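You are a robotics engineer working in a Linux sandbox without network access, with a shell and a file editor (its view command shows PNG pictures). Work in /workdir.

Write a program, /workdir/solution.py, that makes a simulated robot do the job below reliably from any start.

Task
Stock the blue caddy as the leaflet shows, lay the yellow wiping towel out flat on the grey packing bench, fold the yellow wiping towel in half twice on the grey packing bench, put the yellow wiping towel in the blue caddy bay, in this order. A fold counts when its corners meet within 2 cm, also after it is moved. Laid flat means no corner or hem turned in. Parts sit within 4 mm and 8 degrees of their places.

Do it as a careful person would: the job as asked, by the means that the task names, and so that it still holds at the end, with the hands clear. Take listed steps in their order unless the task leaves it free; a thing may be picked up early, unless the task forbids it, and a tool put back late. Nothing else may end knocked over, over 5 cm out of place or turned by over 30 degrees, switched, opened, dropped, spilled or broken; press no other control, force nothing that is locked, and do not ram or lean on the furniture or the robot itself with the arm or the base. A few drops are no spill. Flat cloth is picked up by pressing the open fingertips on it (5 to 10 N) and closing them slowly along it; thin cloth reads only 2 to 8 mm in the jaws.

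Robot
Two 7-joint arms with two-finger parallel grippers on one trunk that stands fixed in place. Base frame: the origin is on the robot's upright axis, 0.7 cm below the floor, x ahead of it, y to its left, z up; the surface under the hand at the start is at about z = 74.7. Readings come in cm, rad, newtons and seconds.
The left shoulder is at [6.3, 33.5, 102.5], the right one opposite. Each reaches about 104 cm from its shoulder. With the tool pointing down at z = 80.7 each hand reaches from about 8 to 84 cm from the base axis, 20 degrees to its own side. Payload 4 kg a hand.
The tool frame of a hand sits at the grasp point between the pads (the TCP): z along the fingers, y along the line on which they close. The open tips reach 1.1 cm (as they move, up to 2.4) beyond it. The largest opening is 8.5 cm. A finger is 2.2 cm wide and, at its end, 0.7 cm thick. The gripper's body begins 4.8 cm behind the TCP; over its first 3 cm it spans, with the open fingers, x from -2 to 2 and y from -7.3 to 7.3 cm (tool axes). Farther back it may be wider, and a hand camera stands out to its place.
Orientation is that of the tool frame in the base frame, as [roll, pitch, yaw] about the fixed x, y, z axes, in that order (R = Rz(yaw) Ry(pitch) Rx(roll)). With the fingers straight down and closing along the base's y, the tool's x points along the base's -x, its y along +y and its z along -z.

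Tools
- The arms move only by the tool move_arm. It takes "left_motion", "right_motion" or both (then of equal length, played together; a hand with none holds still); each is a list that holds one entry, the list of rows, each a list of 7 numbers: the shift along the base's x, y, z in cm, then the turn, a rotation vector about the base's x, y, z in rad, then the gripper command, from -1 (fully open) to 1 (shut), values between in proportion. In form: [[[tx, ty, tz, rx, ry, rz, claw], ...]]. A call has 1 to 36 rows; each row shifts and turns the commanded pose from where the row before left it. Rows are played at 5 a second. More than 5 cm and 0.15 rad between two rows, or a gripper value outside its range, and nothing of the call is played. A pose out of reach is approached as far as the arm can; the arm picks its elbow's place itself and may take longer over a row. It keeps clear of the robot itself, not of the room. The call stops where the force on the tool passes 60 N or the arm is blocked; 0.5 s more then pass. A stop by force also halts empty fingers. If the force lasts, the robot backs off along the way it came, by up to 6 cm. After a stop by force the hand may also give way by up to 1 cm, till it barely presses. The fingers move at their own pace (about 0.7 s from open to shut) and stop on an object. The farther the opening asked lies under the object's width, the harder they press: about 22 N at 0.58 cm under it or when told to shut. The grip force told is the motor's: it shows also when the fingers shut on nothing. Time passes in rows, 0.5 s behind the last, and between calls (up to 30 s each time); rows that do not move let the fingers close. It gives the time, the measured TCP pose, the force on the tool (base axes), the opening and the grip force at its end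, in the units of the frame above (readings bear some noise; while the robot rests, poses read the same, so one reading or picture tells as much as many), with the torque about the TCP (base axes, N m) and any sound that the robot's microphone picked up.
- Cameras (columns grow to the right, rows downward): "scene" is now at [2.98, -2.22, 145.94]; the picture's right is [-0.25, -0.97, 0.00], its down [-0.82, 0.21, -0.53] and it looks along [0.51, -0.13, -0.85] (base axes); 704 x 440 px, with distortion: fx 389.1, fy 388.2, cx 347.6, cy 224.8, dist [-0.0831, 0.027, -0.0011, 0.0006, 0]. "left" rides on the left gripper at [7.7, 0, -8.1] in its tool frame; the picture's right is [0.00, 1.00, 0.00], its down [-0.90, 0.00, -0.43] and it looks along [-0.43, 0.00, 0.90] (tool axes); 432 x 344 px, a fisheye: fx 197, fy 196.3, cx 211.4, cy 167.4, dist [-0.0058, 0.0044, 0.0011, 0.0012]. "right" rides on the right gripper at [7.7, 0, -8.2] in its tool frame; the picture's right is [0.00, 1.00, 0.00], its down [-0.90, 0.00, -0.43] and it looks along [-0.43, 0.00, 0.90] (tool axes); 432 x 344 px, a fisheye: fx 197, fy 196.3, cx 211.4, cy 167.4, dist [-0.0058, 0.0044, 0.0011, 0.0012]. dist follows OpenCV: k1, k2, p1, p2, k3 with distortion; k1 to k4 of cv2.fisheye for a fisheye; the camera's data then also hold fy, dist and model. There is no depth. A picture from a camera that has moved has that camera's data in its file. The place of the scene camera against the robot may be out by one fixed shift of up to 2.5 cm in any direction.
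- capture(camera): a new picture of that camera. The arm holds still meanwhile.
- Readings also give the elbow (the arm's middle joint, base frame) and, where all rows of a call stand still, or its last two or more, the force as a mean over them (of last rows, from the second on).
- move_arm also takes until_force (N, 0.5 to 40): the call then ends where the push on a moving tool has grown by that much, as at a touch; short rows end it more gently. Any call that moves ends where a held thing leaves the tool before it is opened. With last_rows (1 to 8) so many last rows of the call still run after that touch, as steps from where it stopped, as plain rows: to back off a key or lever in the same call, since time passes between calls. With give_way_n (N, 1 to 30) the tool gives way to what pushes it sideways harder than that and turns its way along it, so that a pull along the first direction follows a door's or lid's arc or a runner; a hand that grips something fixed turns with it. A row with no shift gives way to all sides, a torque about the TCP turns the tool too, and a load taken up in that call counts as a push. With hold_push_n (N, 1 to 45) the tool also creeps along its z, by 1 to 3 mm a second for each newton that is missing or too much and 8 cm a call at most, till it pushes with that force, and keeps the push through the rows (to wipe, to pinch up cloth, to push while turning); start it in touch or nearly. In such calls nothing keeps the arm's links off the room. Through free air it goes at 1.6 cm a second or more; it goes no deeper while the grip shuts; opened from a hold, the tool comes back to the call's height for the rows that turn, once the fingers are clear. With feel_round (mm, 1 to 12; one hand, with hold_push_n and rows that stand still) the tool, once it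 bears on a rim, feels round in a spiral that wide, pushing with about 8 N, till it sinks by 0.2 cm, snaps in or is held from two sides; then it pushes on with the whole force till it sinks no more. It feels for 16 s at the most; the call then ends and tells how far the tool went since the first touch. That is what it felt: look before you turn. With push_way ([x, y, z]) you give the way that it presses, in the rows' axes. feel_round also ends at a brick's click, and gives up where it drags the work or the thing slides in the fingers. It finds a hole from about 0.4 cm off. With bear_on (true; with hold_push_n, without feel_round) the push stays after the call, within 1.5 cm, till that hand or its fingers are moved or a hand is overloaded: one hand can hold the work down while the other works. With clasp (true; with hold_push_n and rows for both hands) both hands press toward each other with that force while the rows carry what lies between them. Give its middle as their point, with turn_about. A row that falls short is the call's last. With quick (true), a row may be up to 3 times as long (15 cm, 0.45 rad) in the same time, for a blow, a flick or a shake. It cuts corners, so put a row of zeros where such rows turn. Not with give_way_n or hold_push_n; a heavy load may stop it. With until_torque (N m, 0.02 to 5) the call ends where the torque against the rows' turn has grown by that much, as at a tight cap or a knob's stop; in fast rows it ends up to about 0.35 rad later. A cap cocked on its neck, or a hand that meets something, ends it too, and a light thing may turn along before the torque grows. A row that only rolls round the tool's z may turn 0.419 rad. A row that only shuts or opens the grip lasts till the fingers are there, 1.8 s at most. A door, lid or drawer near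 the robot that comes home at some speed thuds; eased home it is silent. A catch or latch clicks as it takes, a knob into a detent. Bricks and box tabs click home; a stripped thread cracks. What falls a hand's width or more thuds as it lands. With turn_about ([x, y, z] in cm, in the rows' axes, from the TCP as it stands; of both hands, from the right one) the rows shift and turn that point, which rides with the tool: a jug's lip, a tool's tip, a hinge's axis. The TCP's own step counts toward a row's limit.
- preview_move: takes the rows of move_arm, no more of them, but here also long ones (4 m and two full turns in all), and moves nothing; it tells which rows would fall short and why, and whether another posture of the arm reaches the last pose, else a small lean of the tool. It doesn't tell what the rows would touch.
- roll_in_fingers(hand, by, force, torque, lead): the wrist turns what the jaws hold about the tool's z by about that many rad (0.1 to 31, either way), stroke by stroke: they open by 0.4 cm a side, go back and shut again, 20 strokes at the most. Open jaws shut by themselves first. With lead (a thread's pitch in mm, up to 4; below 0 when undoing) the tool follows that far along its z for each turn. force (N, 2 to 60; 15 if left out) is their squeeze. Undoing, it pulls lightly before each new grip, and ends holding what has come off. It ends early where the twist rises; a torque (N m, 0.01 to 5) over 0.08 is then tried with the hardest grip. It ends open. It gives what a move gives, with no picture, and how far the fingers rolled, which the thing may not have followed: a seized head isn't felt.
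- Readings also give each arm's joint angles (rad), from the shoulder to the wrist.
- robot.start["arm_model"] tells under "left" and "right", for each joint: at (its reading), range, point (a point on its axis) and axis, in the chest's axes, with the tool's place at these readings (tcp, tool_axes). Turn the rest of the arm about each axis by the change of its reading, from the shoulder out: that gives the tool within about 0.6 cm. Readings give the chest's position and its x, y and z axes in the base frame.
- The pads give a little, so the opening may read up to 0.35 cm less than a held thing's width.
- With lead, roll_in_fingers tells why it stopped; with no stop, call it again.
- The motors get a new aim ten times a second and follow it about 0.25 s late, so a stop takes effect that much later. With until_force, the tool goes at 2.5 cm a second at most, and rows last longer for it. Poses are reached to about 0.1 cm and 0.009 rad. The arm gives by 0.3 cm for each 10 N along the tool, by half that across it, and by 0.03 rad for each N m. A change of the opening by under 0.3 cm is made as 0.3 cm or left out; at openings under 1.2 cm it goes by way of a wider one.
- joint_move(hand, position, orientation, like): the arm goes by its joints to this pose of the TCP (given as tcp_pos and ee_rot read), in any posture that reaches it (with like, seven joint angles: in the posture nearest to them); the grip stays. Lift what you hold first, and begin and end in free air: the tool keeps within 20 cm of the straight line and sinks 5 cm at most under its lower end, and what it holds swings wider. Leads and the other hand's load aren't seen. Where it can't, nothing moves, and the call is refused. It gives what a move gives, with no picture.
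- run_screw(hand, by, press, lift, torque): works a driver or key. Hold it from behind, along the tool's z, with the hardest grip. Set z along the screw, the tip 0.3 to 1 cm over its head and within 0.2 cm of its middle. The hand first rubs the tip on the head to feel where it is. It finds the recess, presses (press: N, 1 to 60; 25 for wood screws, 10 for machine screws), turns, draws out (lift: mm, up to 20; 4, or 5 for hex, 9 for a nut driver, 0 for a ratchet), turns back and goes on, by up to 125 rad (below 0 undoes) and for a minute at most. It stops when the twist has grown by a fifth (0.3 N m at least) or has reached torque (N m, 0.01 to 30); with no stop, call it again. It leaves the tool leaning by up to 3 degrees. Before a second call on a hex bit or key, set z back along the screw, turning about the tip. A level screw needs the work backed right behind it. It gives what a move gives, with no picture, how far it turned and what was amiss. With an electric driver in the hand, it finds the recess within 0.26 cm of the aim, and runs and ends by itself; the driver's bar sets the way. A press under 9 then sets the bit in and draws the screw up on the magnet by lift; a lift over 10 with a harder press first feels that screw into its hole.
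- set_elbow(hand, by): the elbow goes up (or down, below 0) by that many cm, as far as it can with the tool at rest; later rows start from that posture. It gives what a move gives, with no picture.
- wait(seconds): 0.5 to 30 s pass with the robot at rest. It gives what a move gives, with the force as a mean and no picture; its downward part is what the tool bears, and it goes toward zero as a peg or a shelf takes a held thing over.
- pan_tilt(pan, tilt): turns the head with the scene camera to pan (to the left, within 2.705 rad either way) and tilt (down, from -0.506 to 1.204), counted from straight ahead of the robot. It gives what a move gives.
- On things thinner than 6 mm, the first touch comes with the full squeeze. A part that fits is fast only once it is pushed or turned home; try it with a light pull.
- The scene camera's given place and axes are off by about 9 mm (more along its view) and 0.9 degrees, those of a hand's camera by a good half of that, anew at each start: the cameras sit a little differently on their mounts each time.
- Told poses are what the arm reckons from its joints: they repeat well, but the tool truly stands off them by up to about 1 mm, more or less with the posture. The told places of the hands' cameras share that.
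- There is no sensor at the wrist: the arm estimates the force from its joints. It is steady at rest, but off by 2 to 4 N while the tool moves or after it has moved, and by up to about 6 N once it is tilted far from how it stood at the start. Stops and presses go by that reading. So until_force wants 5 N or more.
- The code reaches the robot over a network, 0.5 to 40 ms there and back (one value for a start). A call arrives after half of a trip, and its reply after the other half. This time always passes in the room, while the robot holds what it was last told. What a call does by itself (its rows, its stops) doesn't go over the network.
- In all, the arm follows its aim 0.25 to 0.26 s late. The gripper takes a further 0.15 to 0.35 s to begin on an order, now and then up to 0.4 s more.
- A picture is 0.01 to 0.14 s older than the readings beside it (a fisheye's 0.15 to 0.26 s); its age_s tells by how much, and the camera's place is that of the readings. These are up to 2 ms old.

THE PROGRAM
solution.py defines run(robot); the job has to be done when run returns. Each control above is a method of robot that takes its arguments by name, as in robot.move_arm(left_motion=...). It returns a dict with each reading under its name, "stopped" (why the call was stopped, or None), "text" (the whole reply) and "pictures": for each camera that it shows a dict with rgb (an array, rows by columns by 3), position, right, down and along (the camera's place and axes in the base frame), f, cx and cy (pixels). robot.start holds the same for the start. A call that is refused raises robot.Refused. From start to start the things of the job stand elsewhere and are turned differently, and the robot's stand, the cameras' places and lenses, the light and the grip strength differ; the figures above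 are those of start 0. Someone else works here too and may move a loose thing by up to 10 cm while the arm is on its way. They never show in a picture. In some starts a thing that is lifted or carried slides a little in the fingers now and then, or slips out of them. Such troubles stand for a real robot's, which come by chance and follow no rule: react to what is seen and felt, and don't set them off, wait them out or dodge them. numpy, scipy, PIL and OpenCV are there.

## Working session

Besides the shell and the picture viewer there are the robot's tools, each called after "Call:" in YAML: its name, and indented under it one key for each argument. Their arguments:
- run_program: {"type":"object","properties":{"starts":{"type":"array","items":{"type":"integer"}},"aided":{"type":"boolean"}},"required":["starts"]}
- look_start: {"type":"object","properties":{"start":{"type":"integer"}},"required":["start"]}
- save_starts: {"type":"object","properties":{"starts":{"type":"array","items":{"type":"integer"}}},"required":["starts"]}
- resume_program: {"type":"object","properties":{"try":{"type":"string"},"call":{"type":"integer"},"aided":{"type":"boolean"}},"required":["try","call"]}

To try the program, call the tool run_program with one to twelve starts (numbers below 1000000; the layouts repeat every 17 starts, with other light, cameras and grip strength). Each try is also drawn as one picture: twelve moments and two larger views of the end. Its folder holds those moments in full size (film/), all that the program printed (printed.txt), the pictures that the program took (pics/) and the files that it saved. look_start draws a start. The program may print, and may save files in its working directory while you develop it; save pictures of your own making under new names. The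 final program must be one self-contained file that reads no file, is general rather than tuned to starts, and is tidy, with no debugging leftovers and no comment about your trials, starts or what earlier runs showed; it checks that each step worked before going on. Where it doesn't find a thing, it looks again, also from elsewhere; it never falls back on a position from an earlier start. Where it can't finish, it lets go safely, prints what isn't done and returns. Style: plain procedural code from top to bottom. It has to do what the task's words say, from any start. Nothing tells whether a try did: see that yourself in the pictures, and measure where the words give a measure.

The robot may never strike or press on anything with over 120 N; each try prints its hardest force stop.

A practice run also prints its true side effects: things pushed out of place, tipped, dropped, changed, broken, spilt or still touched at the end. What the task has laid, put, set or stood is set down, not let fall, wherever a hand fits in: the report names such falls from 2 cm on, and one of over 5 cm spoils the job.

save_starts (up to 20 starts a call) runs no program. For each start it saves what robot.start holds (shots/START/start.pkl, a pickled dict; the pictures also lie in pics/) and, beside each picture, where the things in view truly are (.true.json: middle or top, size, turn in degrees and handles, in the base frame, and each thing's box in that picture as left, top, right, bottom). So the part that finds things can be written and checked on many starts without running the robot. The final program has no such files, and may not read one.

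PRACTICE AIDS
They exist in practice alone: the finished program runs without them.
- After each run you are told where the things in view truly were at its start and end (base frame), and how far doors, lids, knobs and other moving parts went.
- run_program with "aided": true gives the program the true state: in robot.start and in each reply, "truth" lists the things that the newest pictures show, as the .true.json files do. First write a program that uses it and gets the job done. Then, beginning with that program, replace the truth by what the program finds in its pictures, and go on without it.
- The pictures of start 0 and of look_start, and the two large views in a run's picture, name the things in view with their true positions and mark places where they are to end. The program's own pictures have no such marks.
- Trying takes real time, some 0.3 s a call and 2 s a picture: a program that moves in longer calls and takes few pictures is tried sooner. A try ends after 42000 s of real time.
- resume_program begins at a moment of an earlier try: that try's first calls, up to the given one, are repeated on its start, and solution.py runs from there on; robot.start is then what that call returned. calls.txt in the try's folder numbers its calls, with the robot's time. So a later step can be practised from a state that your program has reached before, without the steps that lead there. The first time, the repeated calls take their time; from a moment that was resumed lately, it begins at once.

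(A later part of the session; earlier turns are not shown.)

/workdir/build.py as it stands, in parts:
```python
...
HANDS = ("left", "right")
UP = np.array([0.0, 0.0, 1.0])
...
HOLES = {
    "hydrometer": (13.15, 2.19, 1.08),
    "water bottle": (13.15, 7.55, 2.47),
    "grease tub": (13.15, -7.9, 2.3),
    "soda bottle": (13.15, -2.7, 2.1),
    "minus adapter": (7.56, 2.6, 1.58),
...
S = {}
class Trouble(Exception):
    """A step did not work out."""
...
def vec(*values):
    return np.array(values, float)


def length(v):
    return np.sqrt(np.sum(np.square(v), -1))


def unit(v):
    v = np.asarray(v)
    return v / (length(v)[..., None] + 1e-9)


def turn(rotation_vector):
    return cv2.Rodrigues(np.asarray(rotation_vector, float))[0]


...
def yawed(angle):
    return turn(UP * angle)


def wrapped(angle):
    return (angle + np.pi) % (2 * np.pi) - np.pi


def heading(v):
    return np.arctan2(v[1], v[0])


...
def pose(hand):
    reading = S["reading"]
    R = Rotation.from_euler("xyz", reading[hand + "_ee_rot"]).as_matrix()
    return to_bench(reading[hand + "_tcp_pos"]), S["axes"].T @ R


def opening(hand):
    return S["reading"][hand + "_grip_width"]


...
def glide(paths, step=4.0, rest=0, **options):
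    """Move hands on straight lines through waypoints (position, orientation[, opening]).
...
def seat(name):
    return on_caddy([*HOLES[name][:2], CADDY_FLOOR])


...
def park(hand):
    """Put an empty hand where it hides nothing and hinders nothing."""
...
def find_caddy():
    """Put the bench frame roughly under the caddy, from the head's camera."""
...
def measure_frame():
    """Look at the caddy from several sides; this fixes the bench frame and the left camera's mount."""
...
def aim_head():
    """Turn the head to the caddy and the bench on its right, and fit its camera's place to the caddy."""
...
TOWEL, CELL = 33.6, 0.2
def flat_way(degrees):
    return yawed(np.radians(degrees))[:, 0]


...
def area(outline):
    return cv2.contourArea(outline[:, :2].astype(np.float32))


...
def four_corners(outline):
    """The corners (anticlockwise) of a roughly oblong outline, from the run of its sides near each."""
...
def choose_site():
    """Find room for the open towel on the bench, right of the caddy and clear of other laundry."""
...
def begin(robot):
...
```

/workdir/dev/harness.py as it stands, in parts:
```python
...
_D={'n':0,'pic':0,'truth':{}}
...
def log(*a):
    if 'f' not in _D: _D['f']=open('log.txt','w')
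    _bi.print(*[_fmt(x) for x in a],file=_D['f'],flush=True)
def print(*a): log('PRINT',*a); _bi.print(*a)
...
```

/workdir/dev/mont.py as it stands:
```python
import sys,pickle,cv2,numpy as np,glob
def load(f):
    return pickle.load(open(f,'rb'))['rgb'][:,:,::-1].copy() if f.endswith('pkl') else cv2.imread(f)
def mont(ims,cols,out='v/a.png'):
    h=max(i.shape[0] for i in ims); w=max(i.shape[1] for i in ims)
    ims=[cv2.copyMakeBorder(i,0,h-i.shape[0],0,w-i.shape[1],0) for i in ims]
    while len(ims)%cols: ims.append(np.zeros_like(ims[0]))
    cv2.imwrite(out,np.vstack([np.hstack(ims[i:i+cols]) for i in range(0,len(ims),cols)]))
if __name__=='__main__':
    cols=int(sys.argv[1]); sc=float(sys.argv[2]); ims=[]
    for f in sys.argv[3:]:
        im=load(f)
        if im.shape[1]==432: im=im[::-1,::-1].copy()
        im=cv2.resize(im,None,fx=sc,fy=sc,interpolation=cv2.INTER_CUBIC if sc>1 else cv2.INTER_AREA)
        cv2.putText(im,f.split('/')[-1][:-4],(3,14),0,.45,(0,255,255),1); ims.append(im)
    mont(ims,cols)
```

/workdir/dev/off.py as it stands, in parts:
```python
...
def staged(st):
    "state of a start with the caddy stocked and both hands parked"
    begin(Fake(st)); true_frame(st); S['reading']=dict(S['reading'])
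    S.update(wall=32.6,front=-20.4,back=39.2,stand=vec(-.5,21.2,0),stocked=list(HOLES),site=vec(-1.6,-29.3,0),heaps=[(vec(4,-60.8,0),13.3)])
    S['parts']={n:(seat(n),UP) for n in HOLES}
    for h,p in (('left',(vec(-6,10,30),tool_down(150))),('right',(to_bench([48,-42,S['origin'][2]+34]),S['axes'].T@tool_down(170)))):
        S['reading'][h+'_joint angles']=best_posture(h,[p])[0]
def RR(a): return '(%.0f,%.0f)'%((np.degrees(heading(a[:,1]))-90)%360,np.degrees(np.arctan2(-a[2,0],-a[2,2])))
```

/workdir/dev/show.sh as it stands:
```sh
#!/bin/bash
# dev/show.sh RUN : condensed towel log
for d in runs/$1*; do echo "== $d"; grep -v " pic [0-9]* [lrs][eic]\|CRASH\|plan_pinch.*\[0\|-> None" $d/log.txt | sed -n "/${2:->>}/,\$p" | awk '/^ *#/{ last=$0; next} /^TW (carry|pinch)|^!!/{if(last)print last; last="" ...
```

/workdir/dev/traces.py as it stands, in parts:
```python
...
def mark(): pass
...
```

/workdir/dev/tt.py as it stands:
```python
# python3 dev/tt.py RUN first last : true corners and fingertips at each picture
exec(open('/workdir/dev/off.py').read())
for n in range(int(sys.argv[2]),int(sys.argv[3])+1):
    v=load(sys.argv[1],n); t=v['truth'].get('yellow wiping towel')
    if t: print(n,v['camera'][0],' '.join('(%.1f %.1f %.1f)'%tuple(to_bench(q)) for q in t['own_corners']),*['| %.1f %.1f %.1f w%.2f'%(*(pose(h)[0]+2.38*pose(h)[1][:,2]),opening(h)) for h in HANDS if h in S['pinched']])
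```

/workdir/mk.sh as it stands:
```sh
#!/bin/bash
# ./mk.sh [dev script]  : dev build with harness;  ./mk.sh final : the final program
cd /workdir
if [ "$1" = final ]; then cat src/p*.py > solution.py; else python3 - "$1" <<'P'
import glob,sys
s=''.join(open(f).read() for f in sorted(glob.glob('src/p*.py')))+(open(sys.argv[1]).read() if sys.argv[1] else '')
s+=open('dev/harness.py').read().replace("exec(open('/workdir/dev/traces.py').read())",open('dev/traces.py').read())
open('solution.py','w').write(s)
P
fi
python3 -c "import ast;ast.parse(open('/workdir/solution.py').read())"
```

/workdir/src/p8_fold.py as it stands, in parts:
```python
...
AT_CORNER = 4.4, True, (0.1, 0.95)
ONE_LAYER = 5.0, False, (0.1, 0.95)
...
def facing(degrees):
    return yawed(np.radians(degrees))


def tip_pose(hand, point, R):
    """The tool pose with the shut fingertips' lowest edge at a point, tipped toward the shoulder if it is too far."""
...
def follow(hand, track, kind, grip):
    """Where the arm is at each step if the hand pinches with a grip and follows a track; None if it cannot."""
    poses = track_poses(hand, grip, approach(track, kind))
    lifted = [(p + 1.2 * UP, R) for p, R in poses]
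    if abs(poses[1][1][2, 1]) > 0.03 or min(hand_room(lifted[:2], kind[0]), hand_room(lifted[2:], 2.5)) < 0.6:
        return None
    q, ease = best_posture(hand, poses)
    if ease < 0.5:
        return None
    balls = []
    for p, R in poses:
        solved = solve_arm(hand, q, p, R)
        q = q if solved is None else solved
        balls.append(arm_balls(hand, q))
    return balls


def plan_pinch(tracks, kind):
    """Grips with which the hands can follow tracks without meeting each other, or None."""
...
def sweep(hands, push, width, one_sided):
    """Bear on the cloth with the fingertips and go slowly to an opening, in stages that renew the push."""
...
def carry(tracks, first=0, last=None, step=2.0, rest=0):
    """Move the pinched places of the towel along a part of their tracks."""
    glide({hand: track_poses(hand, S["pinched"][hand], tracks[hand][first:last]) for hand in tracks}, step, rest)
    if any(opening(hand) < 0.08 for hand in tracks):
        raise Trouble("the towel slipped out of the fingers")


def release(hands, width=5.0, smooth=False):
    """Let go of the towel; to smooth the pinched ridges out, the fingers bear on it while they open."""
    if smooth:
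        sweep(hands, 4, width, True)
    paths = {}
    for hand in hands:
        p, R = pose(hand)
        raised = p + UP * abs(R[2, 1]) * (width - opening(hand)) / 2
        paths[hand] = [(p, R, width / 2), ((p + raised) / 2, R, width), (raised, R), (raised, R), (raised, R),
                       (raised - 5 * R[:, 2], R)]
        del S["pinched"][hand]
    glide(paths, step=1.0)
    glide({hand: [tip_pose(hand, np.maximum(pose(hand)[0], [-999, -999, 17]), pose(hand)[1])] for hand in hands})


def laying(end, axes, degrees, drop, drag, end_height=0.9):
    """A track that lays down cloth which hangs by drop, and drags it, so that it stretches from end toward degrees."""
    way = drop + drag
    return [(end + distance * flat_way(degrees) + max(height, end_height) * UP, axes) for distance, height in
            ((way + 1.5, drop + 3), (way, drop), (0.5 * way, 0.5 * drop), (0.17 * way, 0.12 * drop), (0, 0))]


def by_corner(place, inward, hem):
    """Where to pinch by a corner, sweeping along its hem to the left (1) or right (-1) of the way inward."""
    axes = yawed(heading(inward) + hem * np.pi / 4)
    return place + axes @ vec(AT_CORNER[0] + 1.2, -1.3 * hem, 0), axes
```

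```bash
cd /workdir && rm -f v/a.png; C=7 W=200 python3 dev/pv.py 017 10; dev/show.sh 017 unfurl 150 | head -40
```

```text
== runs/017_start16
>> unfurl at call 31
#38 t78 r [ 10.9 -24.71 46.17] R(-150,-25,0) w 0.45 
TW carry pic 2 (11.7 -23.4 15.4) (16.1 -21.2 0.9) (6.9 -23.0 15.8) (8.6 -25.7 44.2) open 0.14 top 45.03
#40 t85 r [-16.94 -38.72 10.37] R(-150,-0,0) w 0.45 
TW carry pic 3 (3.5 -30.3 0.8) (15.9 -19.1 0.3) (-0.4 -28.5 0.2) (-19.9 -40.2 9.4) open 0.49 top 9.43
TW see pic 5 (3.5 -30.3 0.8) (15.9 -19.1 0.3) (-0.4 -28.5 0.2) (-19.8 -40.1 9.4) open 0.49 top 9.43
#52 t118 l [ 13.12 -13.28 26.25] R(-20,16,0) w 0.51 r [-19.12 -18.79 26.48] R(-168,-0,0) w 0.45 
TW carry pic 7 (-3.0 -19.2 0.3) (16.8 -9.4 20.0) (1.5 -13.6 4.0) (-22.4 -19.4 25.3) open 0.24 top 25.33
#54 t123 l [ 17.23 -36.96 4.62] R(-20,23,-2) w 0.51 r [-14.93 -42.8 4.38] R(-168,-0,-0) w 0.45 
TW carry pic 8 (-3.2 -19.1 0.3) (21.4 -32.6 0.3) (3.6 -21.2 0.3) (-18.3 -43.4 3.2) open 0.51 top 3.63
TW see pic 10 (-3.2 -19.1 0.3) (21.4 -32.6 0.3) (3.6 -21.2 0.3) (-18.3 -43.3 3.2) open 0.51 top 3.93
#69 t163 l [ 17.23 -16.59 35.38] R(-223,-19,-7) w 0.45 r [ 17.55 -40.42 35.55] R(-137,-12,7) w 0.45 
TW carry pic 12 (16.7 -15.8 32.9) (17.8 -12.6 9.0) (16.5 -40.7 3.9) (15.2 -42.6 33.7) open 0.19 top 34.93
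#71 t170 l [-15.6 -16.25 3.16] R(-224,0,-0) w 0.45 r [-15.64 -41.1 3.13] R(-135,-0,0) w 0.45 
TW carry pic 13 (-16.9 -15.2 1.0) (2.5 -14.4 0.3) (13.8 -42.2 0.3) (-18.3 -43.4 1.8) open 0.74 top 3.03
TW see pic 15 (-18.2 -13.6 0.3) (2.5 -14.4 0.3) (13.8 -42.2 0.3) (-18.4 -44.1 0.4) open 0.79 top 2.93
870.78 ((3.45 [ 13.62 -42.17 0. ] [-0.76 0.65 0. ]) (13.10 [-18.29 -44.11 0. ] [0.73 0.68 0. ]) (14.73 [ 2.65 -14.8 0. ] [ 0.22 -0.98 0. ]) (22.43 [-1
>> mark at call 81
```

```bash
cd /workdir && rm -f v/a.png; C=5 W=260 python3 dev/pv.py 017 2,4,7,9,14; cp v/a.png v/b.png; rm v/a.png; C=5 W=260 python3 dev/pv.py 013_start16 11,13; python3 -c "
import cv2,numpy as np
a=cv2.imread('v/a.png');b=cv2.imread('v/b.png');cv2.imwrite('v/a.png',np.hstack([a[:,:260],b]))"
```

```text
(no output)
```

View /workdir/v/a.png

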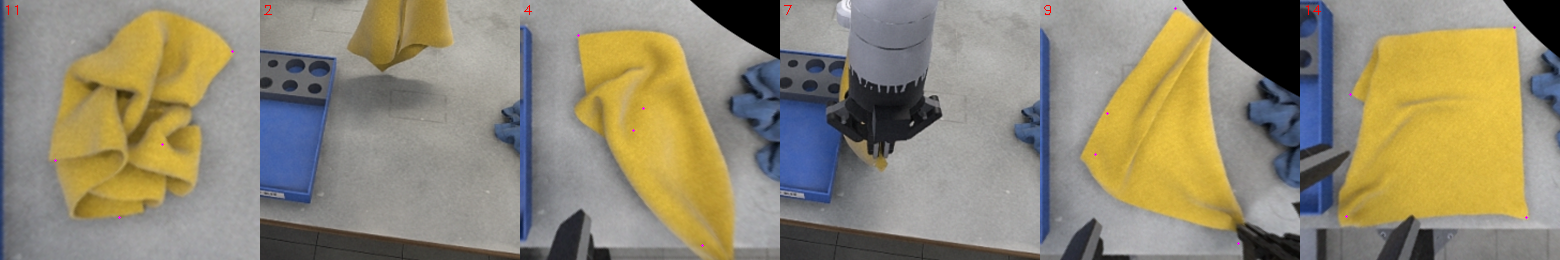

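```bash
cd /workdir && git mv 2>/dev/null; mv src/p8_fold.py src/p8a_handle.py; mv src/p8_fold2.py src/p8c_fold.py
python3 - <<'P'
import re
f='src/p8a_handle.py'; s=open(f).read()
a=s.index('def release('); b=s.index('def laying(')
s=s[:a]+'''def withdrawal(hand, p, R):
    """Poses on which a hand draws its fingers off the cloth and rises, bringing its jaws level."""
    level = turn(unit(np.cross(UP, R[:, 1])) * np.arcsin(R[2, 1])) @ R
    return [(p - 3.5 * R[:, 2], R), tip_pose(hand, (p - 3.5 * R[:, 2]) * [1, 1, 0] + 17 * UP, level)]


def release(hands, width=4.0, smooth=False):
    """Let go of the towel; to smooth the pinched ridges out, the fingers bear on it while they open."""
    if smooth:
        sweep(hands, 4, width, True)
    paths, rises = {}, {}
    for hand in hands:
        p, R = pose(hand)
        raised = p + UP * abs(R[2, 1]) * (width - opening(hand)) / 2
        back, up = withdrawal(hand, raised, R)
        paths[hand] = [(p, R, max(width / 2, S["jaws"][hand])), ((p + raised) / 2, R, width)] + [(raised, R)] * 3 + [back]
        rises[hand] = [up]
        del S["pinched"][hand]
    glide(paths, step=1.0)
    glide(rises)


'''+s[b:]
s=s.replace('''    lifted = [(p + 1.2 * UP, R) for p, R in poses]
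''','''    poses += withdrawal(hand, *poses[-1])
    lifted = [(p + 1.2 * UP, R) for p, R in poses]
''')
open(f,'w').write(s)
open('src/p8b_lay.py','w').write('''# ----------------------------------------------------- laying the towel out

def unfurl(tips):
    """Open a heap so far that two neighbouring corners lie free.

    Hung from a tip and trailed over the bench, the towel shows the farthest corner.  Held by
    the tip and by the hem beside that corner, it hangs in two unequal halves, and is laid so.
    """
    site, options = S["site"], []
    anchor = vec(S["front"] + 5, site[1] - 22, 0)
    for (_, place, inward), yaw, hem in itertools.product(tips[:3], (70, 150, 250), (1, -1)):
        (point, axes), turned = by_corner(place, inward, hem), facing(yaw + 45 * hem)
        trail = [(site + offset, turned) for offset in ((8, 0, 30), (13, 4, 44), (11, 3, 38), (-14, -10, 8))]
        options.append({"right": [(point, axes), (point + 12 * UP, axes)] + trail + [(anchor + [18, 2, 31], turned)]
                        + laying(anchor, turned, 0, 26, 4, 2.0)})
    tracks = pinch(options, AT_CORNER)
    carry(tracks, 1, 5, step=3.0, rest=3)
    carry(tracks, 5, 6)

    outline, held, options = see_towel(site + vec(10, 8, 0)) * [1, 1, 0], tracks["right"][5][0], []
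    tail = np.argmax(length(outline - held))
    for way in (-1, 1):
        before, hem, after = (outline[(tail + round((9 * way + k) / CELL)) % len(outline)] for k in (-2, 0, 2))
        axes = yawed(heading(after - before))
        point = hem + 1.4 * axes[:, 1]
        span, turned = vec(0, length(point - held) - 1.5, 0), yawed(np.pi / 2 - heading(point - held)) @ axes
        options.append({"left": [(point, axes)] + [(p + span, turned) for p, _ in tracks["right"][6:]]})
    tracks = {"right": tracks["right"][5:], **pinch(options, ONE_LAYER)}
    carry(tracks, 1, 3, rest=4)
    carry(tracks, 3)
    release(HANDS)


def square_tracks(corners, side, drag):
    """Tracks that lift the towel by a left and a right corner and lay it out with these near (side -1) or far (1)."""
    tracks, across = {}, unit(corners[0][1] - corners[1][1])
    twist = wrapped(np.pi / 2 - heading(across))
    for hand, (_, place, inward), sign in zip(HANDS, corners, (1, -1)):
        corner = TOWEL / 2 * vec(side, sign, 0)
        point, axes = by_corner(place, inward, side * sign)
        end, end_axes = by_corner(S["site"] + corner, -corner, side * sign)
        offset = 0.97 * (end - S["site"])[1] * across
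        tracks[hand] = [(point, axes), (point + 14 * UP, axes)]
        tracks[hand] += [(S["site"] + yawed(share * twist) @ offset + height * TOWEL * UP, yawed(share * twist) @ axes)
                         for share, height in ((0.1, 0.9), (0.55, 1.05))]
        tracks[hand] += laying(end, end_axes, 90 + 90 * side, TOWEL - 2, drag)
    return tracks


def neighbours(tips):
    """Pairs of tips (anticlockwise) that look like the ends of one hem, the best first."""
    pairs = []
    for first, second in itertools.permutations(tips, 2):
        hem = second[1] - first[1]
        askew = np.degrees(np.abs(wrapped(vec(heading(first[2]), heading(second[2]) - np.pi / 2) - heading(hem) - np.pi / 4)))
        if TOWEL - 5 < length(hem) < TOWEL + 1.5 and askew.max() < 30 and max(first[0], second[0]) < 25:
            pairs.append((first[0] + second[0] + 0.5 * askew.sum() + 3 * abs(length(hem) - TOWEL), first, second))
    return [pair[1:] for pair in sorted(pairs, key=lambda pair: pair[0])]


def spread(pairs):
    """Lift the towel by two neighbouring corners and lay it out, dragging it so that nothing stays tucked under."""
    options = []
    for pair, (side, drags) in itertools.product(pairs, ((-1, (12, 7, 3)), (1, (6, 2)))):
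        corners = pair[::-side]
        if unit(corners[0][1] - corners[1][1])[1] > -0.3:
            options += [square_tracks(corners, side, drag) for drag in drags]
    tracks = pinch(options, AT_CORNER)
    carry(tracks, 1, 5, rest=4)
    carry(tracks, 5)
    release(HANDS, AT_CORNER[0] + 0.6, smooth=True)


''')
P
cat > dev/e8.py <<'P'
exec(open('dev/off.py').read())
# feasibility of the lay-out plans on all layouts
class Stop(Exception): pass
def fake(options,kind):
    t=time.time()
    for k,tr in enumerate(options):
        g=plan_pinch(tr,kind)
        if g: print('|',k,*[h[0]+RR(x) for h,x in g.items()],'%.0fs'%(time.time()-t),end=' '); return tr
    print('| NONE',end=' '); return options[0]
pinch=fake; carry=release=lambda *a,**k:None
def poly(P):
    P=np.c_[np.array(P+P[:1],float),np.zeros(len(P)+1)]; al=np.r_[0,np.cumsum(length(np.diff(P,axis=0)))]
    return np.transpose([np.interp(np.arange(0,al[-1],CELL),al,c) for c in P.T])
see_towel=lambda *a,**k: poly([(-20,-41),(14,-35),(15,-19),(2,-19)])
for st in range(17):
    staged(st); print(st,end=' ')
    unfurl([(3,vec(9.4,-37.8,0),flat_way(125))])
    spread([((3,vec(11,-35,0),flat_way(175)),(3,vec(-9,-12,0),flat_way(265)))])
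    spread([((3,vec(-18,-13,0),flat_way(-45)),(3,vec(-18,-46,0),flat_way(45)))])
    print()
P
python3 dev/e8.py
```

```text
0 | 0 r(90,-0) 0s | 0 l(90,-0) 0s | 0 r(90,-0) l(90,-0) 0s | 0 r(90,-0) l(90,-0) 0s 
1 | 0 r(90,16) 1s | 0 l(90,-0) 0s | 0 r(90,-0) l(90,-0) 0s | 0 r(270,-8) l(90,-0) 1s 
2 | 0 r(90,-0) 0s | 0 l(90,-0) 0s | 0 r(90,-0) l(90,-0) 0s | 0 r(90,-0) l(90,-0) 0s 
3 | 1 r(270,-16) 10s | 0 l(90,-8) 0s | 0 r(270,-8) l(90,-0) 1s | 0 r(270,-16) l(90,-0) 1s 
4 | 0 r(90,-0) 0s | 0 l(90,-0) 0s | 0 r(90,-0) l(90,-0) 0s | 0 r(90,-0) l(90,-0) 0s 
5 | 0 r(90,-8) 0s | 0 l(90,-8) 0s | 0 r(90,-8) l(90,-0) 1s | 0 r(90,-0) l(90,-0) 0s 
6 | 0 r(90,-0) 0s | 0 l(90,-0) 0s | 0 r(90,-0) l(90,-0) 0s | 0 r(90,-0) l(90,-0) 0s 
7 | 0 r(90,16) 1s | 0 l(90,-0) 0s | 0 r(90,-0) l(90,-0) 0s | 0 r(270,-8) l(90,-0) 1s 
8 | 0 r(90,-0) 0s | 0 l(90,-8) 0s | 0 r(90,-0) l(90,-0) 0s | 0 r(90,-0) l(90,-0) 0s 
9 | 0 r(90,-0) 0s | 0 l(90,-0) 0s | 0 r(90,-0) l(90,-0) 0s | 0 r(90,-0) l(90,-0) 0s 
10 | 0 r(65,-40) 5s | 0 l(90,-0) 0s | 0 r(90,-32) l(90,-0) 1s | 0 r(90,-0) l(90,-0) 0s 
11 | 0 r(90,-0) 0s | 0 l(90,-0) 0s | 0 r(90,-0) l(90,-0) 0s | 0 r(90,-0) l(90,-0) 0s 
12 | 0 r(90,-0) 0s | 0 l(90,-0) 0s | 0 l(90,-8) r(90,-0) 0s | 0 r(90,-0) l(90,-0) 0s 
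13 | 0 r(90,-0) 0s | 0 l(90,-0) 0s | 0 r(90,-0) l(90,-0) 0s | 0 r(90,-0) l(90,-0) 0s 
14 | 0 r(90,-0) 0s | 0 l(90,-0) 0s | 0 r(90,-0) l(90,-0) 0s | 0 r(90,-0) l(90,-0) 0s 
15 | 0 r(90,-0) 0s | 0 l(90,-24) 0s | 0 r(90,-0) l(90,-0) 0s | 0 r(90,-0) l(90,-0) 0s 
16 | 0 r(90,-0) 0s | 0 l(90,-0) 0s | 0 r(90,-0) l(90,-0) 0s | 0 r(90,-0) l(90,-0) 0s 
```

```bash
cd /workdir && cat >> src/p8b_lay.py <<'P'
def is_flat(outline):
    """Whether an outline is that of the whole towel, with no corner or hem turned in."""
    corners = four_corners(outline)
    sides = length(corners - np.roll(corners, 1, 0))
    missing = length(outline[:, None, :2] - corners[:, :2]).min(0)
    return area(outline) > 0.955 * TOWEL ** 2 and np.abs(sides - TOWEL).max() < 1.2 and missing.max() < 1.0


def lay_out():
    """Work on the towel till it lies flat; returns its outline then."""
    for _ in range(12):
        park("right")
        outline = see_towel()
        if is_flat(outline):
            return outline
        tips = corners_of(outline)
        if neighbours(tips):
            spread(neighbours(tips))
        else:
            unfurl(tips)
    raise Trouble("the towel does not come to lie flat")


P
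cat > dev/prep.py <<'P'
def prep(robot):
    begin(robot); find_caddy(); park("right"); measure_frame(); park("left"); aim_head()
    S.update(wall=32.6,front=-20.4,back=39.2,stand=vec(-.5,21.2,0),stocked=list(HOLES),parts={n:(seat(n),UP) for n in HOLES})
    choose_site(); log('SITE',S['site'],S['heaps'])
P
sed -i 's#^exec(open(./workdir/dev/traces.py.).read())#&#' dev/harness.py; cat dev/prep.py >> dev/traces.py
cat >> dev/traces.py <<'P'
_co=corners_of
def corners_of(o): r=_co(o); log('TIPS',' '.join('%.0f(%.0f %.0f %.0f°)'%(a,*p[:2],np.degrees(heading(w))) for a,p,w in r)); return r
P
cat > dev/d3.py <<'P'
def dev_run(robot):
    _D['limit']=200
    prep(robot); lay_out(); mark()
P
./mk.sh dev/d3.py
```

```text
(no output)
```

Call:
run_program:
  starts: [16,3,10]
  aided: true

```text
start 16: the program ran to its end; ended at 432 s after 200 calls; force stops 0; side effects: none; picture: runs/040_start16/film.png
truly, at the start (base frame, cm): soda wash bottle middle [81.4, 35.7, 79.7], turned -110.0 degrees; top-up water bottle middle [61.7, 39.7, 81.2], turned -89.0 degrees; terminal grease tub middle [53.6, 47.2, 77.2], turned -89.0 degrees; bulb hydrometer middle [53.7, 39.6, 81.7], turned -89.0 degrees; spare fuse tube middle [31.7, 38.8, 77.3], turned 103.0 degrees; plus post adapter middle [45.7, 39.5, 76.9], turned -89.0 degrees; minus post adapter middle [35.4, 51.6, 76.4], turned 9.0 degrees; terminal brush middle [62.2, 46.8, 78.8], turned 139.0 degrees; yellow wiping towel middle [51.3, -4.2, 75.9], its own corners [[49.7, -8.0, 74.3], [41.2, -3.1, 74.3], [47.7, 4.4, 76.2], [60.5, -15.9, 74.3]], 30% lying open; grey packing bench top [70.4, -15.1, 74.0], turned -89.0 degrees; blue caddy bay top [45.0, 21.8, 74.5], turned -89.0 degrees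; supplies stand middle [49.7, 43.3, 74.9], turned -89.0 degrees; blue call-out caddy middle [50.5, 21.8, 75.8], turned -89.0 degrees; blue work t-shirt middle [52.3, -36.6, 78.1], its own corners (two of the hem, then the upper outer ends) [[56.5, -23.0, 74.1], [54.2, -36.6, 74.1], [44.6, -28.1, 74.2], [60.1, -29.6, 74.1]], the middle of its top edge [51.7, -50.6, 74.9], 13% lying open
truly, at the end (base frame, cm): soda wash bottle middle [81.4, 35.7, 79.7], turned -110.0 degrees; top-up water bottle middle [61.7, 39.7, 81.2], turned -89.0 degrees; terminal grease tub middle [53.6, 47.2, 77.2], turned -89.0 degrees; bulb hydrometer middle [53.7, 39.6, 81.7], turned -89.0 degrees; spare fuse tube middle [31.7, 38.8, 77.3], turned 103.0 degrees; plus post adapter middle [45.7, 39.5, 76.9], turned -89.0 degrees; minus post adapter middle [35.4, 51.6, 76.4], turned 9.0 degrees; terminal brush middle [62.2, 46.8, 78.8], turned 139.0 degrees; yellow wiping towel middle [56.5, -4.7, 75.0], its own corners [[66.5, -22.9, 74.3], [64.9, 8.6, 74.7], [69.3, -0.7, 74.3], [40.3, -15.1, 76.3]], 52% lying open; grey packing bench top [70.4, -15.1, 74.0], turned -89.0 degrees; blue caddy bay top [45.0, 21.8, 74.5], turned -89.0 degrees; blue call-out caddy middle [50.5, 21.8, 75.8], turned -89.0 degrees; blue work t-shirt middle [52.3, -36.6, 78.1], its own corners (two of the hem, then the upper outer ends) [[56.7, -23.0, 74.1], [54.2, -36.6, 74.1], [44.5, -28.1, 74.1], [60.1, -29.6, 74.1]], the middle of its top edge [51.7, -50.6, 74.9], 13% lying open; call-out leaflet middle [100.3, 30.9, 87.2], turned -89.0 degrees; supplies stand middle [49.7, 43.3, 74.9], turned -89.0 degrees
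CRASH RuntimeError('dev limit')

start 3: the program ran to its end; ended at 228 s after 106 calls; force stops 0; side effects: none; picture: runs/040_start3/film.png
truly, at the start (base frame, cm): soda wash bottle middle [68.1, 30.7, 80.9], turned -103.0 degrees; top-up water bottle middle [66.4, 23.3, 81.9], turned -103.0 degrees; terminal grease tub middle [60.3, 32.5, 77.9], turned -103.0 degrees; bulb hydrometer middle [84.1, 19.1, 81.9], turned -19.0 degrees; spare fuse tube middle [52.4, 34.2, 78.5], turned -103.0 degrees; plus post adapter middle [38.4, 35.1, 77.1], turned 122.0 degrees; minus post adapter middle [66.2, 36.5, 77.1], turned -153.0 degrees; terminal brush middle [43.0, 28.6, 79.5], turned -103.0 degrees; yellow wiping towel middle [46.0, -16.9, 76.6], its own corners [[43.5, -20.2, 75.0], [36.4, -13.5, 75.0], [44.5, -7.8, 76.9], [52.2, -30.5, 75.0]], 30% lying open; grey packing bench top [62.1, -32.0, 74.7], turned -103.0 degrees; blue caddy bay top [45.9, 9.8, 75.2], turned -103.0 degrees; blue call-out caddy middle [51.3, 8.6, 76.5], turned -103.0 degrees; supplies stand middle [55.5, 29.6, 75.6], turned -103.0 degrees
truly, at the end (base frame, cm): soda wash bottle middle [68.1, 30.7, 80.9], turned -103.0 degrees; top-up water bottle middle [66.4, 23.3, 81.9], turned -103.0 degrees; terminal grease tub middle [60.3, 32.5, 77.9], turned -103.0 degrees; bulb hydrometer middle [84.1, 19.1, 81.9], turned -19.0 degrees; spare fuse tube middle [52.4, 34.2, 78.5], turned -103.0 degrees; plus post adapter middle [38.4, 35.1, 77.1], turned 122.0 degrees; minus post adapter middle [66.2, 36.5, 77.1], turned -153.0 degrees; terminal brush middle [43.0, 28.6, 79.5], turned -103.0 degrees; yellow wiping towel middle [44.1, -19.9, 75.0], its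 own corners [[56.6, -39.8, 75.0], [64.2, -7.2, 75.2], [32.0, 0.0, 75.0], [24.4, -32.9, 75.0]], 99% lying open; grey packing bench top [62.1, -32.0, 74.7], turned -103.0 degrees; blue caddy bay top [45.9, 9.8, 75.2], turned -103.0 degrees; supplies stand middle [55.5, 29.6, 75.6], turned -103.0 degrees; blue work t-shirt middle [39.4, -48.7, 78.8], its own corners (two of the hem, then the upper outer ends) [[47.0, -36.8, 74.9], [41.2, -49.1, 74.8], [33.9, -38.6, 75.0], [48.7, -43.7, 74.8]], the middle of its top edge [35.6, -62.1, 75.6], 13% lying open; blue call-out caddy middle [51.3, 8.6, 76.5], turned -103.0 degrees

start 10: the program ran to its end; ended at 59 s after 35 calls; force stops 0; side effects: none; picture: runs/040_start10/film.png
truly, at the start (base frame, cm): soda wash bottle middle [44.5, 72.1, 80.5], turned 62.0 degrees; top-up water bottle middle [55.6, 86.9, 81.0], turned 60.0 degrees; terminal grease tub middle [33.6, 74.6, 77.5], turned -59.0 degrees; bulb hydrometer middle [37.5, 68.1, 82.0], turned -59.0 degrees; spare fuse tube middle [26.7, 70.4, 78.1], turned -59.0 degrees; plus post adapter middle [58.2, 72.2, 76.7], turned 17.0 degrees; minus post adapter middle [18.0, 70.3, 76.7], turned 21.0 degrees; terminal brush middle [18.3, 56.6, 78.6], turned -132.0 degrees; yellow wiping towel middle [57.7, 29.2, 76.2], its own corners [[58.3, 25.1, 74.6], [48.5, 25.0, 74.6], [50.3, 34.7, 76.5], [71.6, 23.8, 74.6]], 30% lying open; grey packing bench top [79.8, 29.6, 74.3], turned -59.0 degrees; blue caddy bay top [39.1, 48.3, 74.8], turned -59.0 degrees; blue call-out caddy middle [43.8, 51.1, 76.1], turned -59.0 degrees; supplies stand middle [32.1, 69.2, 75.2], turned -59.0 degrees
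truly, at the end (base frame, cm): soda wash bottle middle [44.5, 72.1, 80.5], turned 62.0 degrees; top-up water bottle middle [55.6, 86.9, 81.0], turned 60.0 degrees; terminal grease tub middle [33.6, 74.6, 77.5], turned -59.0 degrees; bulb hydrometer middle [37.5, 68.1, 82.0], turned -59.0 degrees; spare fuse tube middle [26.7, 70.4, 78.1], turned -59.0 degrees; plus post adapter middle [58.2, 72.2, 76.7], turned 17.0 degrees; minus post adapter middle [18.0, 70.3, 76.7], turned 21.0 degrees; terminal brush middle [18.3, 56.6, 78.6], turned -132.0 degrees; yellow wiping towel middle [57.7, 29.2, 76.2], its own corners [[58.3, 25.1, 74.6], [48.5, 25.0, 74.6], [50.3, 34.7, 76.5], [71.6, 23.8, 74.6]], 30% lying open; grey packing bench top [79.8, 29.6, 74.3], turned -59.0 degrees; blue caddy bay top [39.1, 48.3, 74.8], turned -59.0 degrees; blue work t-shirt middle [75.2, 1.8, 78.4], its own corners (two of the hem, then the upper outer ends) [[71.9, 15.7, 74.5], [76.8, 2.7, 74.4], [64.2, 5.2, 74.6], [78.3, 11.8, 74.4]], the middle of its top edge [81.7, -10.5, 75.2], 13% lying open; supplies stand middle [32.1, 69.2, 75.2], turned -59.0 degrees; blue call-out caddy middle [43.8, 51.1, 76.1], turned -59.0 degrees
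CRASH Trouble('the towel is no longer where it was')
```

```bash
cd /workdir && cat > dev/sh2.sh <<'P'
#!/bin/bash
# dev/sh2.sh RUN [pattern]: only the main towel events
for d in runs/$1*; do echo "== $d"; grep -E "${2:-^(>>|TW see|TIPS|!!|PRINT|SITE|RES)}" $d/log.txt | grep -v CRASH | cut -c1-${3:-150}; done
P
chmod +x dev/sh2.sh; dev/sh2.sh 040; rm -f v/a.png; C=9 W=190 python3 dev/pv.py 040_start16 13
```

```text
== runs/040_start10
SITE [ -1.1 -29.42 0. ] (([ 5.19 -60.71 0. ] 14.12) ([ 23.79 -82.13 0. ] 15.34))
TW see 14 (-1.2 -29.7 0.4) (-9.6 -24.7 0.4) (-3.0 -17.4 2.3) (9.5 -37.8 0.4) open 0.30 top 7.0 
TIPS 15(9 -38 88°) 16(14 -31 -151°) 21(-6 -33 38°) 24(5 -23 -163°) 36(-9 -22 -24°) 36(1 -18 -115°) 37(7 -19 -126°) 38(3 -19 -28°) 43(-1 -34 101°) 56(1
>> unfurl at call 32
!! TROUBLE in unfurl the towel is no longer where it was
== runs/040_start16
SITE [ -1.1 -29.42 0. ] (([ 3.99 -60.8 0. ] 13.25) ([ 23.5 -82.2 0. ] 15.04))
TW see 14 (-1.1 -29.8 0.3) (-9.5 -24.8 0.3) (-3.0 -17.4 2.2) (9.6 -37.8 0.3) open 0.30 top 6.9 
TIPS 13(9 -38 88°) 23(-7 -33 36°) 26(11 -25 -105°) 32(-9 -21 -34°) 42(8 -19 -128°)
>> unfurl at call 32
TW see 20 (-0.4 -34.2 0.3) (8.8 -18.6 0.4) (0.9 -33.7 0.8) (-16.1 -40.9 6.3) open 0.42 top 9.3 
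TW see 27 (8.0 -41.7 0.3) (-4.9 -19.4 0.9) (1.3 -28.4 0.8) (-13.8 -55.6 0.3) open 0.50 top 2.9 
TIPS 7(-16 -20 -44°) 7(8 -42 161°) 9(-5 -20 -131°) 13(-17 -54 54°) 42(-14 -55 61°)
>> spread at call 73
TW see 35 (7.8 -35.7 0.3) (-8.2 -11.8 0.5) (0.4 -19.7 0.3) (-15.0 -47.7 0.3) open 0.51 top 2.7 
TIPS 3(-9 -12 -109°) 8(7 -36 155°) 9(-17 -13 -57°) 19(-18 -44 21°) 39(-17 -45 -24°) 40(-1 -19 -128°)
>> spread at call 106
TW see 43 (15.7 -45.8 0.3) (16.8 -13.6 0.6) (18.8 -25.6 0.3) (-10.9 -38.6 2.4) open 0.53 top 2.7 
TIPS 2(17 -14 -140°) 6(-10 -39 64°) 8(15 -46 117°) 8(7 -12 -66°) 22(19 -25 158°)
>> spread at call 139
TW see 51 (15.4 -45.8 0.3) (16.0 -13.7 0.6) (18.4 -23.9 0.3) (-11.4 -37.2 2.5) open 0.52 top 2.9 
TIPS 9(16 -14 -139°) 9(6 -12 -62°) 11(15 -46 121°) 15(-12 -36 1°) 22(18 -24 159°)
>> spread at call 172
== runs/040_start3
SITE [ -1.1 -29.43 0. ] (([ 3.75 -60.21 0. ] 12.52) ([ 23.09 -81.29 0. ] 14.81))
TW see 14 (-1.3 -29.8 0.3) (-9.7 -24.8 0.3) (-3.0 -17.5 2.2) (9.4 -38.0 0.3) open 0.30 top 6.9 
TIPS 13(9 -38 90°) 22(-6 -33 38°) 37(8 -19 -130°) 37(-9 -22 -30°)
>> unfurl at call 32
TW see 20 (2.1 -29.8 0.3) (8.9 -19.5 0.3) (-0.6 -32.7 0.3) (-15.3 -41.3 6.5) open 0.42 top 9.6 
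TW see 27 (9.6 -43.1 0.3) (-8.1 -14.7 0.5) (-0.9 -28.5 0.8) (-16.1 -54.0 0.3) open 0.58 top 3.8 
TIPS 10(-8 -15 -100°) 16(9 -43 163°) 17(-17 -54 75°) 30(-17 -21 -20°)
>> spread at call 73
TW see 35 (15.7 -46.2 0.3) (16.1 -12.7 0.5) (-16.9 -12.6 0.3) (-17.3 -46.3 0.3) open 0.99 top 1.2 
>> mark at call 106
```

View /workdir/v/a.png

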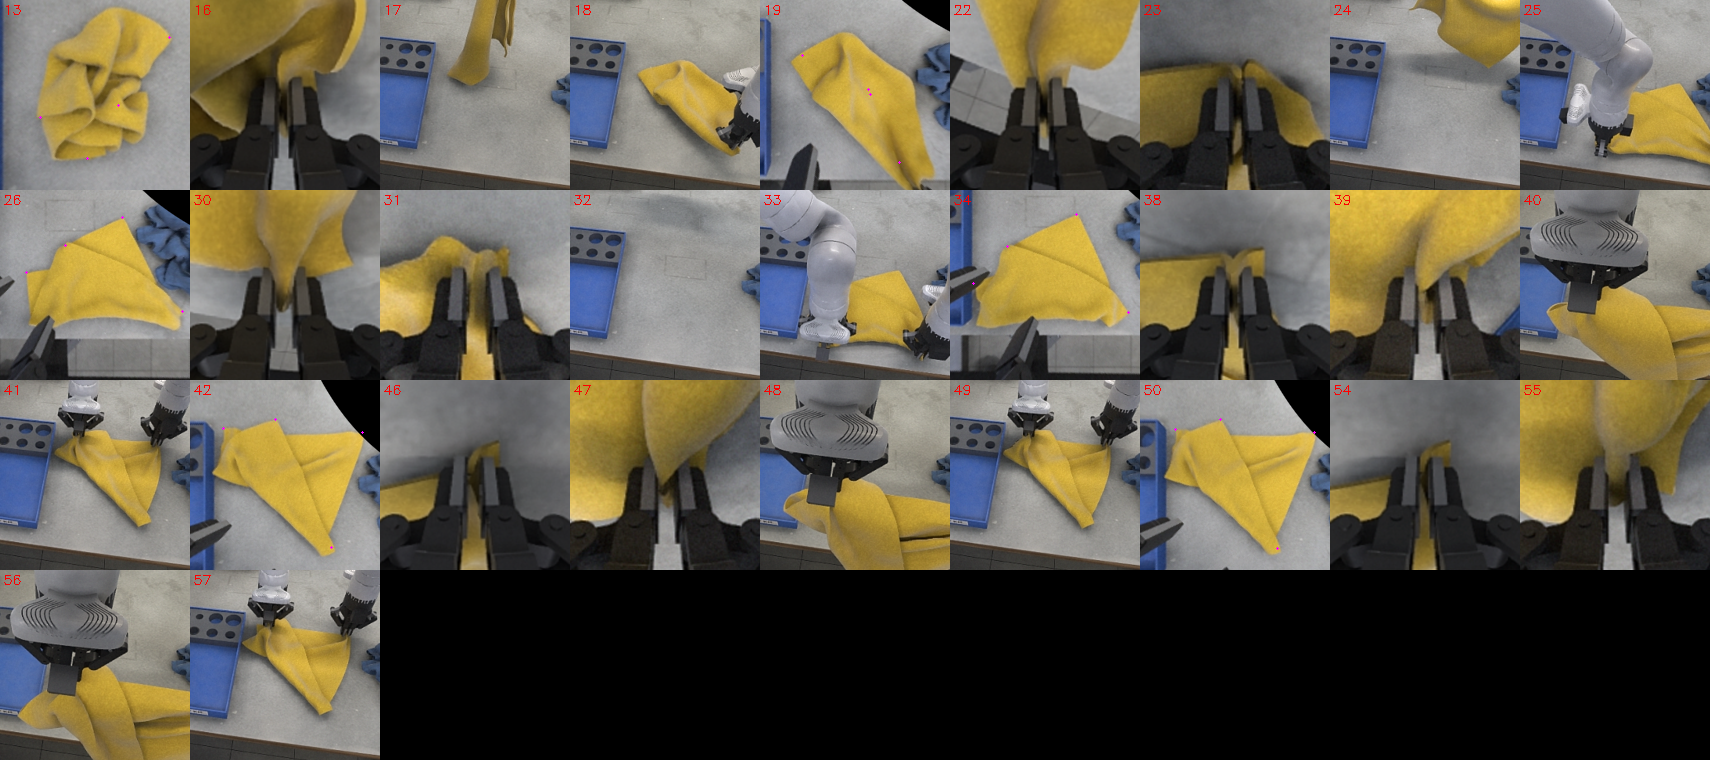

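```bash
cd /workdir && cat >> dev/traces.py <<'P'
_sw=sweep
def sweep(hands,push,width,*a):
    _sw(hands,push,width,*a)
    if not width: log('RES pinch',*[x for h in hands for x in (h[0],opening(h))])
P
for d in 040_start16 040_start3; do grep -B3 -E "^TW (pinch|carry)" runs/$d/log.txt | grep move_ | sed -E 's/R\([^)]*\)//g; s/F \[[^]]*\]//g; s/q3 [-0-9.]* ey [-0-9.]*//g; s/\[[^]]*\]//g; s/move_ t[0-9]*//' | tr -s ' ' | tr '\n' ';'; echo; done; rm -f v/a.png; C=4 W=400 python3 dev/pv.py 040_start3 19,26; cp v/a.png v/b.png; C=4 W=400 python3 dev/pv.py 040_start16 19,26;  python3 -c "
import cv2,numpy as np
a=cv2.imread('v/a.png');b=cv2.imread('v/b.png');cv2.imwrite('v/a.png',np.hstack([a,b]))"
```

```text
#40 r w 0.45 {hold_push_n:8};#41 r w 0.45 ;#43 r w 0.45 ;#45 r w 0.45 ;#59 l w 0.39 ;#62 l w 0.39 r w 0.45 ;#64 l w 0.39 r w 0.45 ;#85 l w 0.84 r w 0.75 ;#88 l w 0.84 r w 0.75 ;#89 l w 0.81 r w 0.75 ;#91 l w 0.81 r w 0.72 ;#118 l w 0.69 r w 0.45 ;#121 l w 0.63 r w 0.45 ;#122 l w 0.63 r w 0.45 ;#124 l w 0.63 r w 0.45 ;#151 l w 0.69 r w 0.60 ;#154 l w 0.63 r w 0.45 ;#155 l w 0.63 r w 0.45 ;#157 l w 0.63 r w 0.45 ;#184 l w 0.72 r w 0.45 ;#187 l w 0.69 r w 0.45 ;#188 l w 0.69 r w 0.45 ;#190 l w 0.69 r w 0.45 ;
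#40 r w 0.41 {hold_push_n:8};#41 r w 0.41 ;#43 r w 0.41 ;#45 r w 0.41 ;#59 l w 0.41 ;#62 l w 0.41 r w 0.41 ;#64 l w 0.41 r w 0.41 ;#85 l w 0.41 r w 0.41 ;#88 l w 0.41 r w 0.41 ;#89 l w 0.41 r w 0.41 ;#91 l w 0.41 r w 0.41 ;
```

View /workdir/v/a.png

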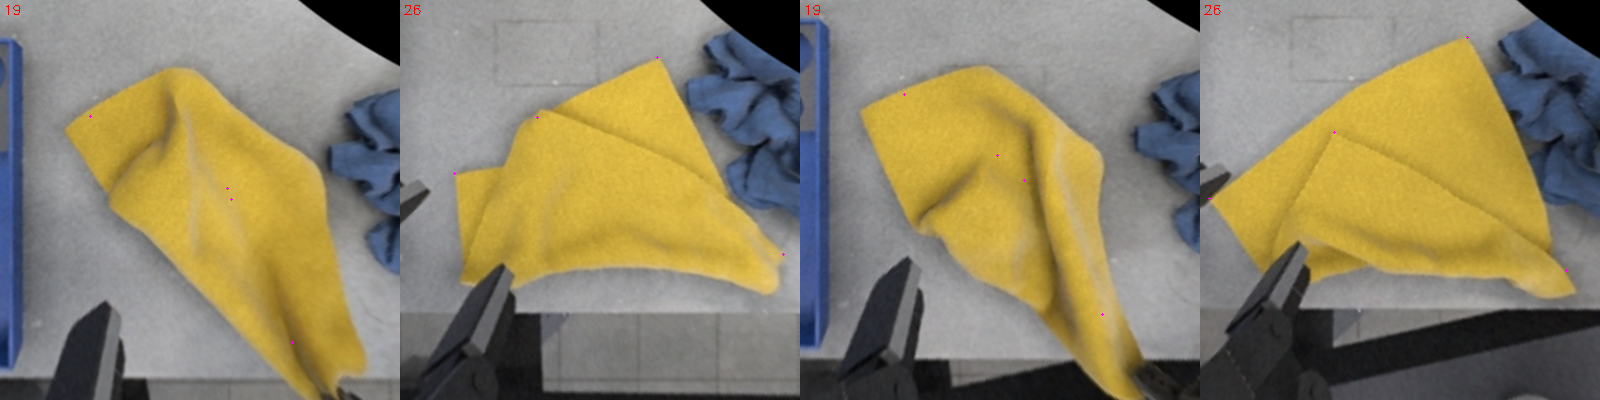

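```bash
cd /workdir && sed -n '/pic 17/,/pic 21/p' runs/040_start3/log.txt | cut -c1-170; python3 dev/tt.py 040_start3 18 21
```

```text
#44 pic 17 scene
TW carry 17 (9.0 -26.4 9.9) (8.9 -19.4 0.6) (8.9 -30.4 9.6) (9.9 -28.3 36.1) open 0.17 top 39.2 
#45 move_ t97 r [-14.85 -40.03 10.59] R(-65,-16,0) F [ 0 -1 -1] w 0.41 q3 -0.54 ey -54.99 
#46 pic 18 scene
TW carry 18 (2.1 -29.8 0.3) (8.9 -19.5 0.3) (-0.6 -32.7 0.3) (-15.3 -41.3 6.5) open 0.42 top 9.6 
#47 move_ t100 l [ 3.89 -16.46 21.97] R(-225,-15,-0) F [1 0 1] w 8.53 q3 -0.38 ey 7.96 
#48 pic 19 left
#49 move_ t102 l [-6. 10.13 30.04] R(-210,-0,0) F [2 0 0] w 8.53 q3 -0.30 ey 16.30 
#50 pic 20 scene
TW see 20 (2.1 -29.8 0.3) (8.9 -19.5 0.3) (-0.6 -32.7 0.3) (-15.3 -41.3 6.5) open 0.42 top 9.6 
QUAD 428.40 (-15.8 -39.1) (-13.2 -40.7) (11.8 -25.7) (6.0 -15.3)
= plan_pinch -> {left:R(90,-0,0)} [0.1s]
#51 move_ t104 l [-5.99 10.1 30.05] R(-210,-0,0) F [2 0 1] w 5.03 q3 -0.30 ey 16.30 
#52 move_ t108 l [ 9.28 -23.97 16.39] R(-162,-3,4) F [ 0 -1 1] w 5.03 q3 -0.08 ey -4.47 
#53 pic 21 left
18 s (2.1 -29.8 0.3) (8.9 -19.5 0.3) (-0.6 -32.7 0.3) (-15.3 -41.3 6.5) | -15.1 -39.4 8.3 w0.41
19 l (2.1 -29.8 0.3) (8.9 -19.5 0.3) (-0.6 -32.7 0.3) (-15.3 -41.3 6.5) | -15.1 -39.4 8.3 w0.41
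20 s (2.1 -29.8 0.3) (8.9 -19.5 0.3) (-0.6 -32.7 0.3) (-15.3 -41.3 6.5) | -15.1 -39.4 8.3 w0.41
21 l (2.1 -29.8 0.3) (8.9 -19.5 0.3) (-0.6 -32.7 0.3) (-15.3 -41.3 6.5) | -15.1 -39.4 8.3 w0.41
```

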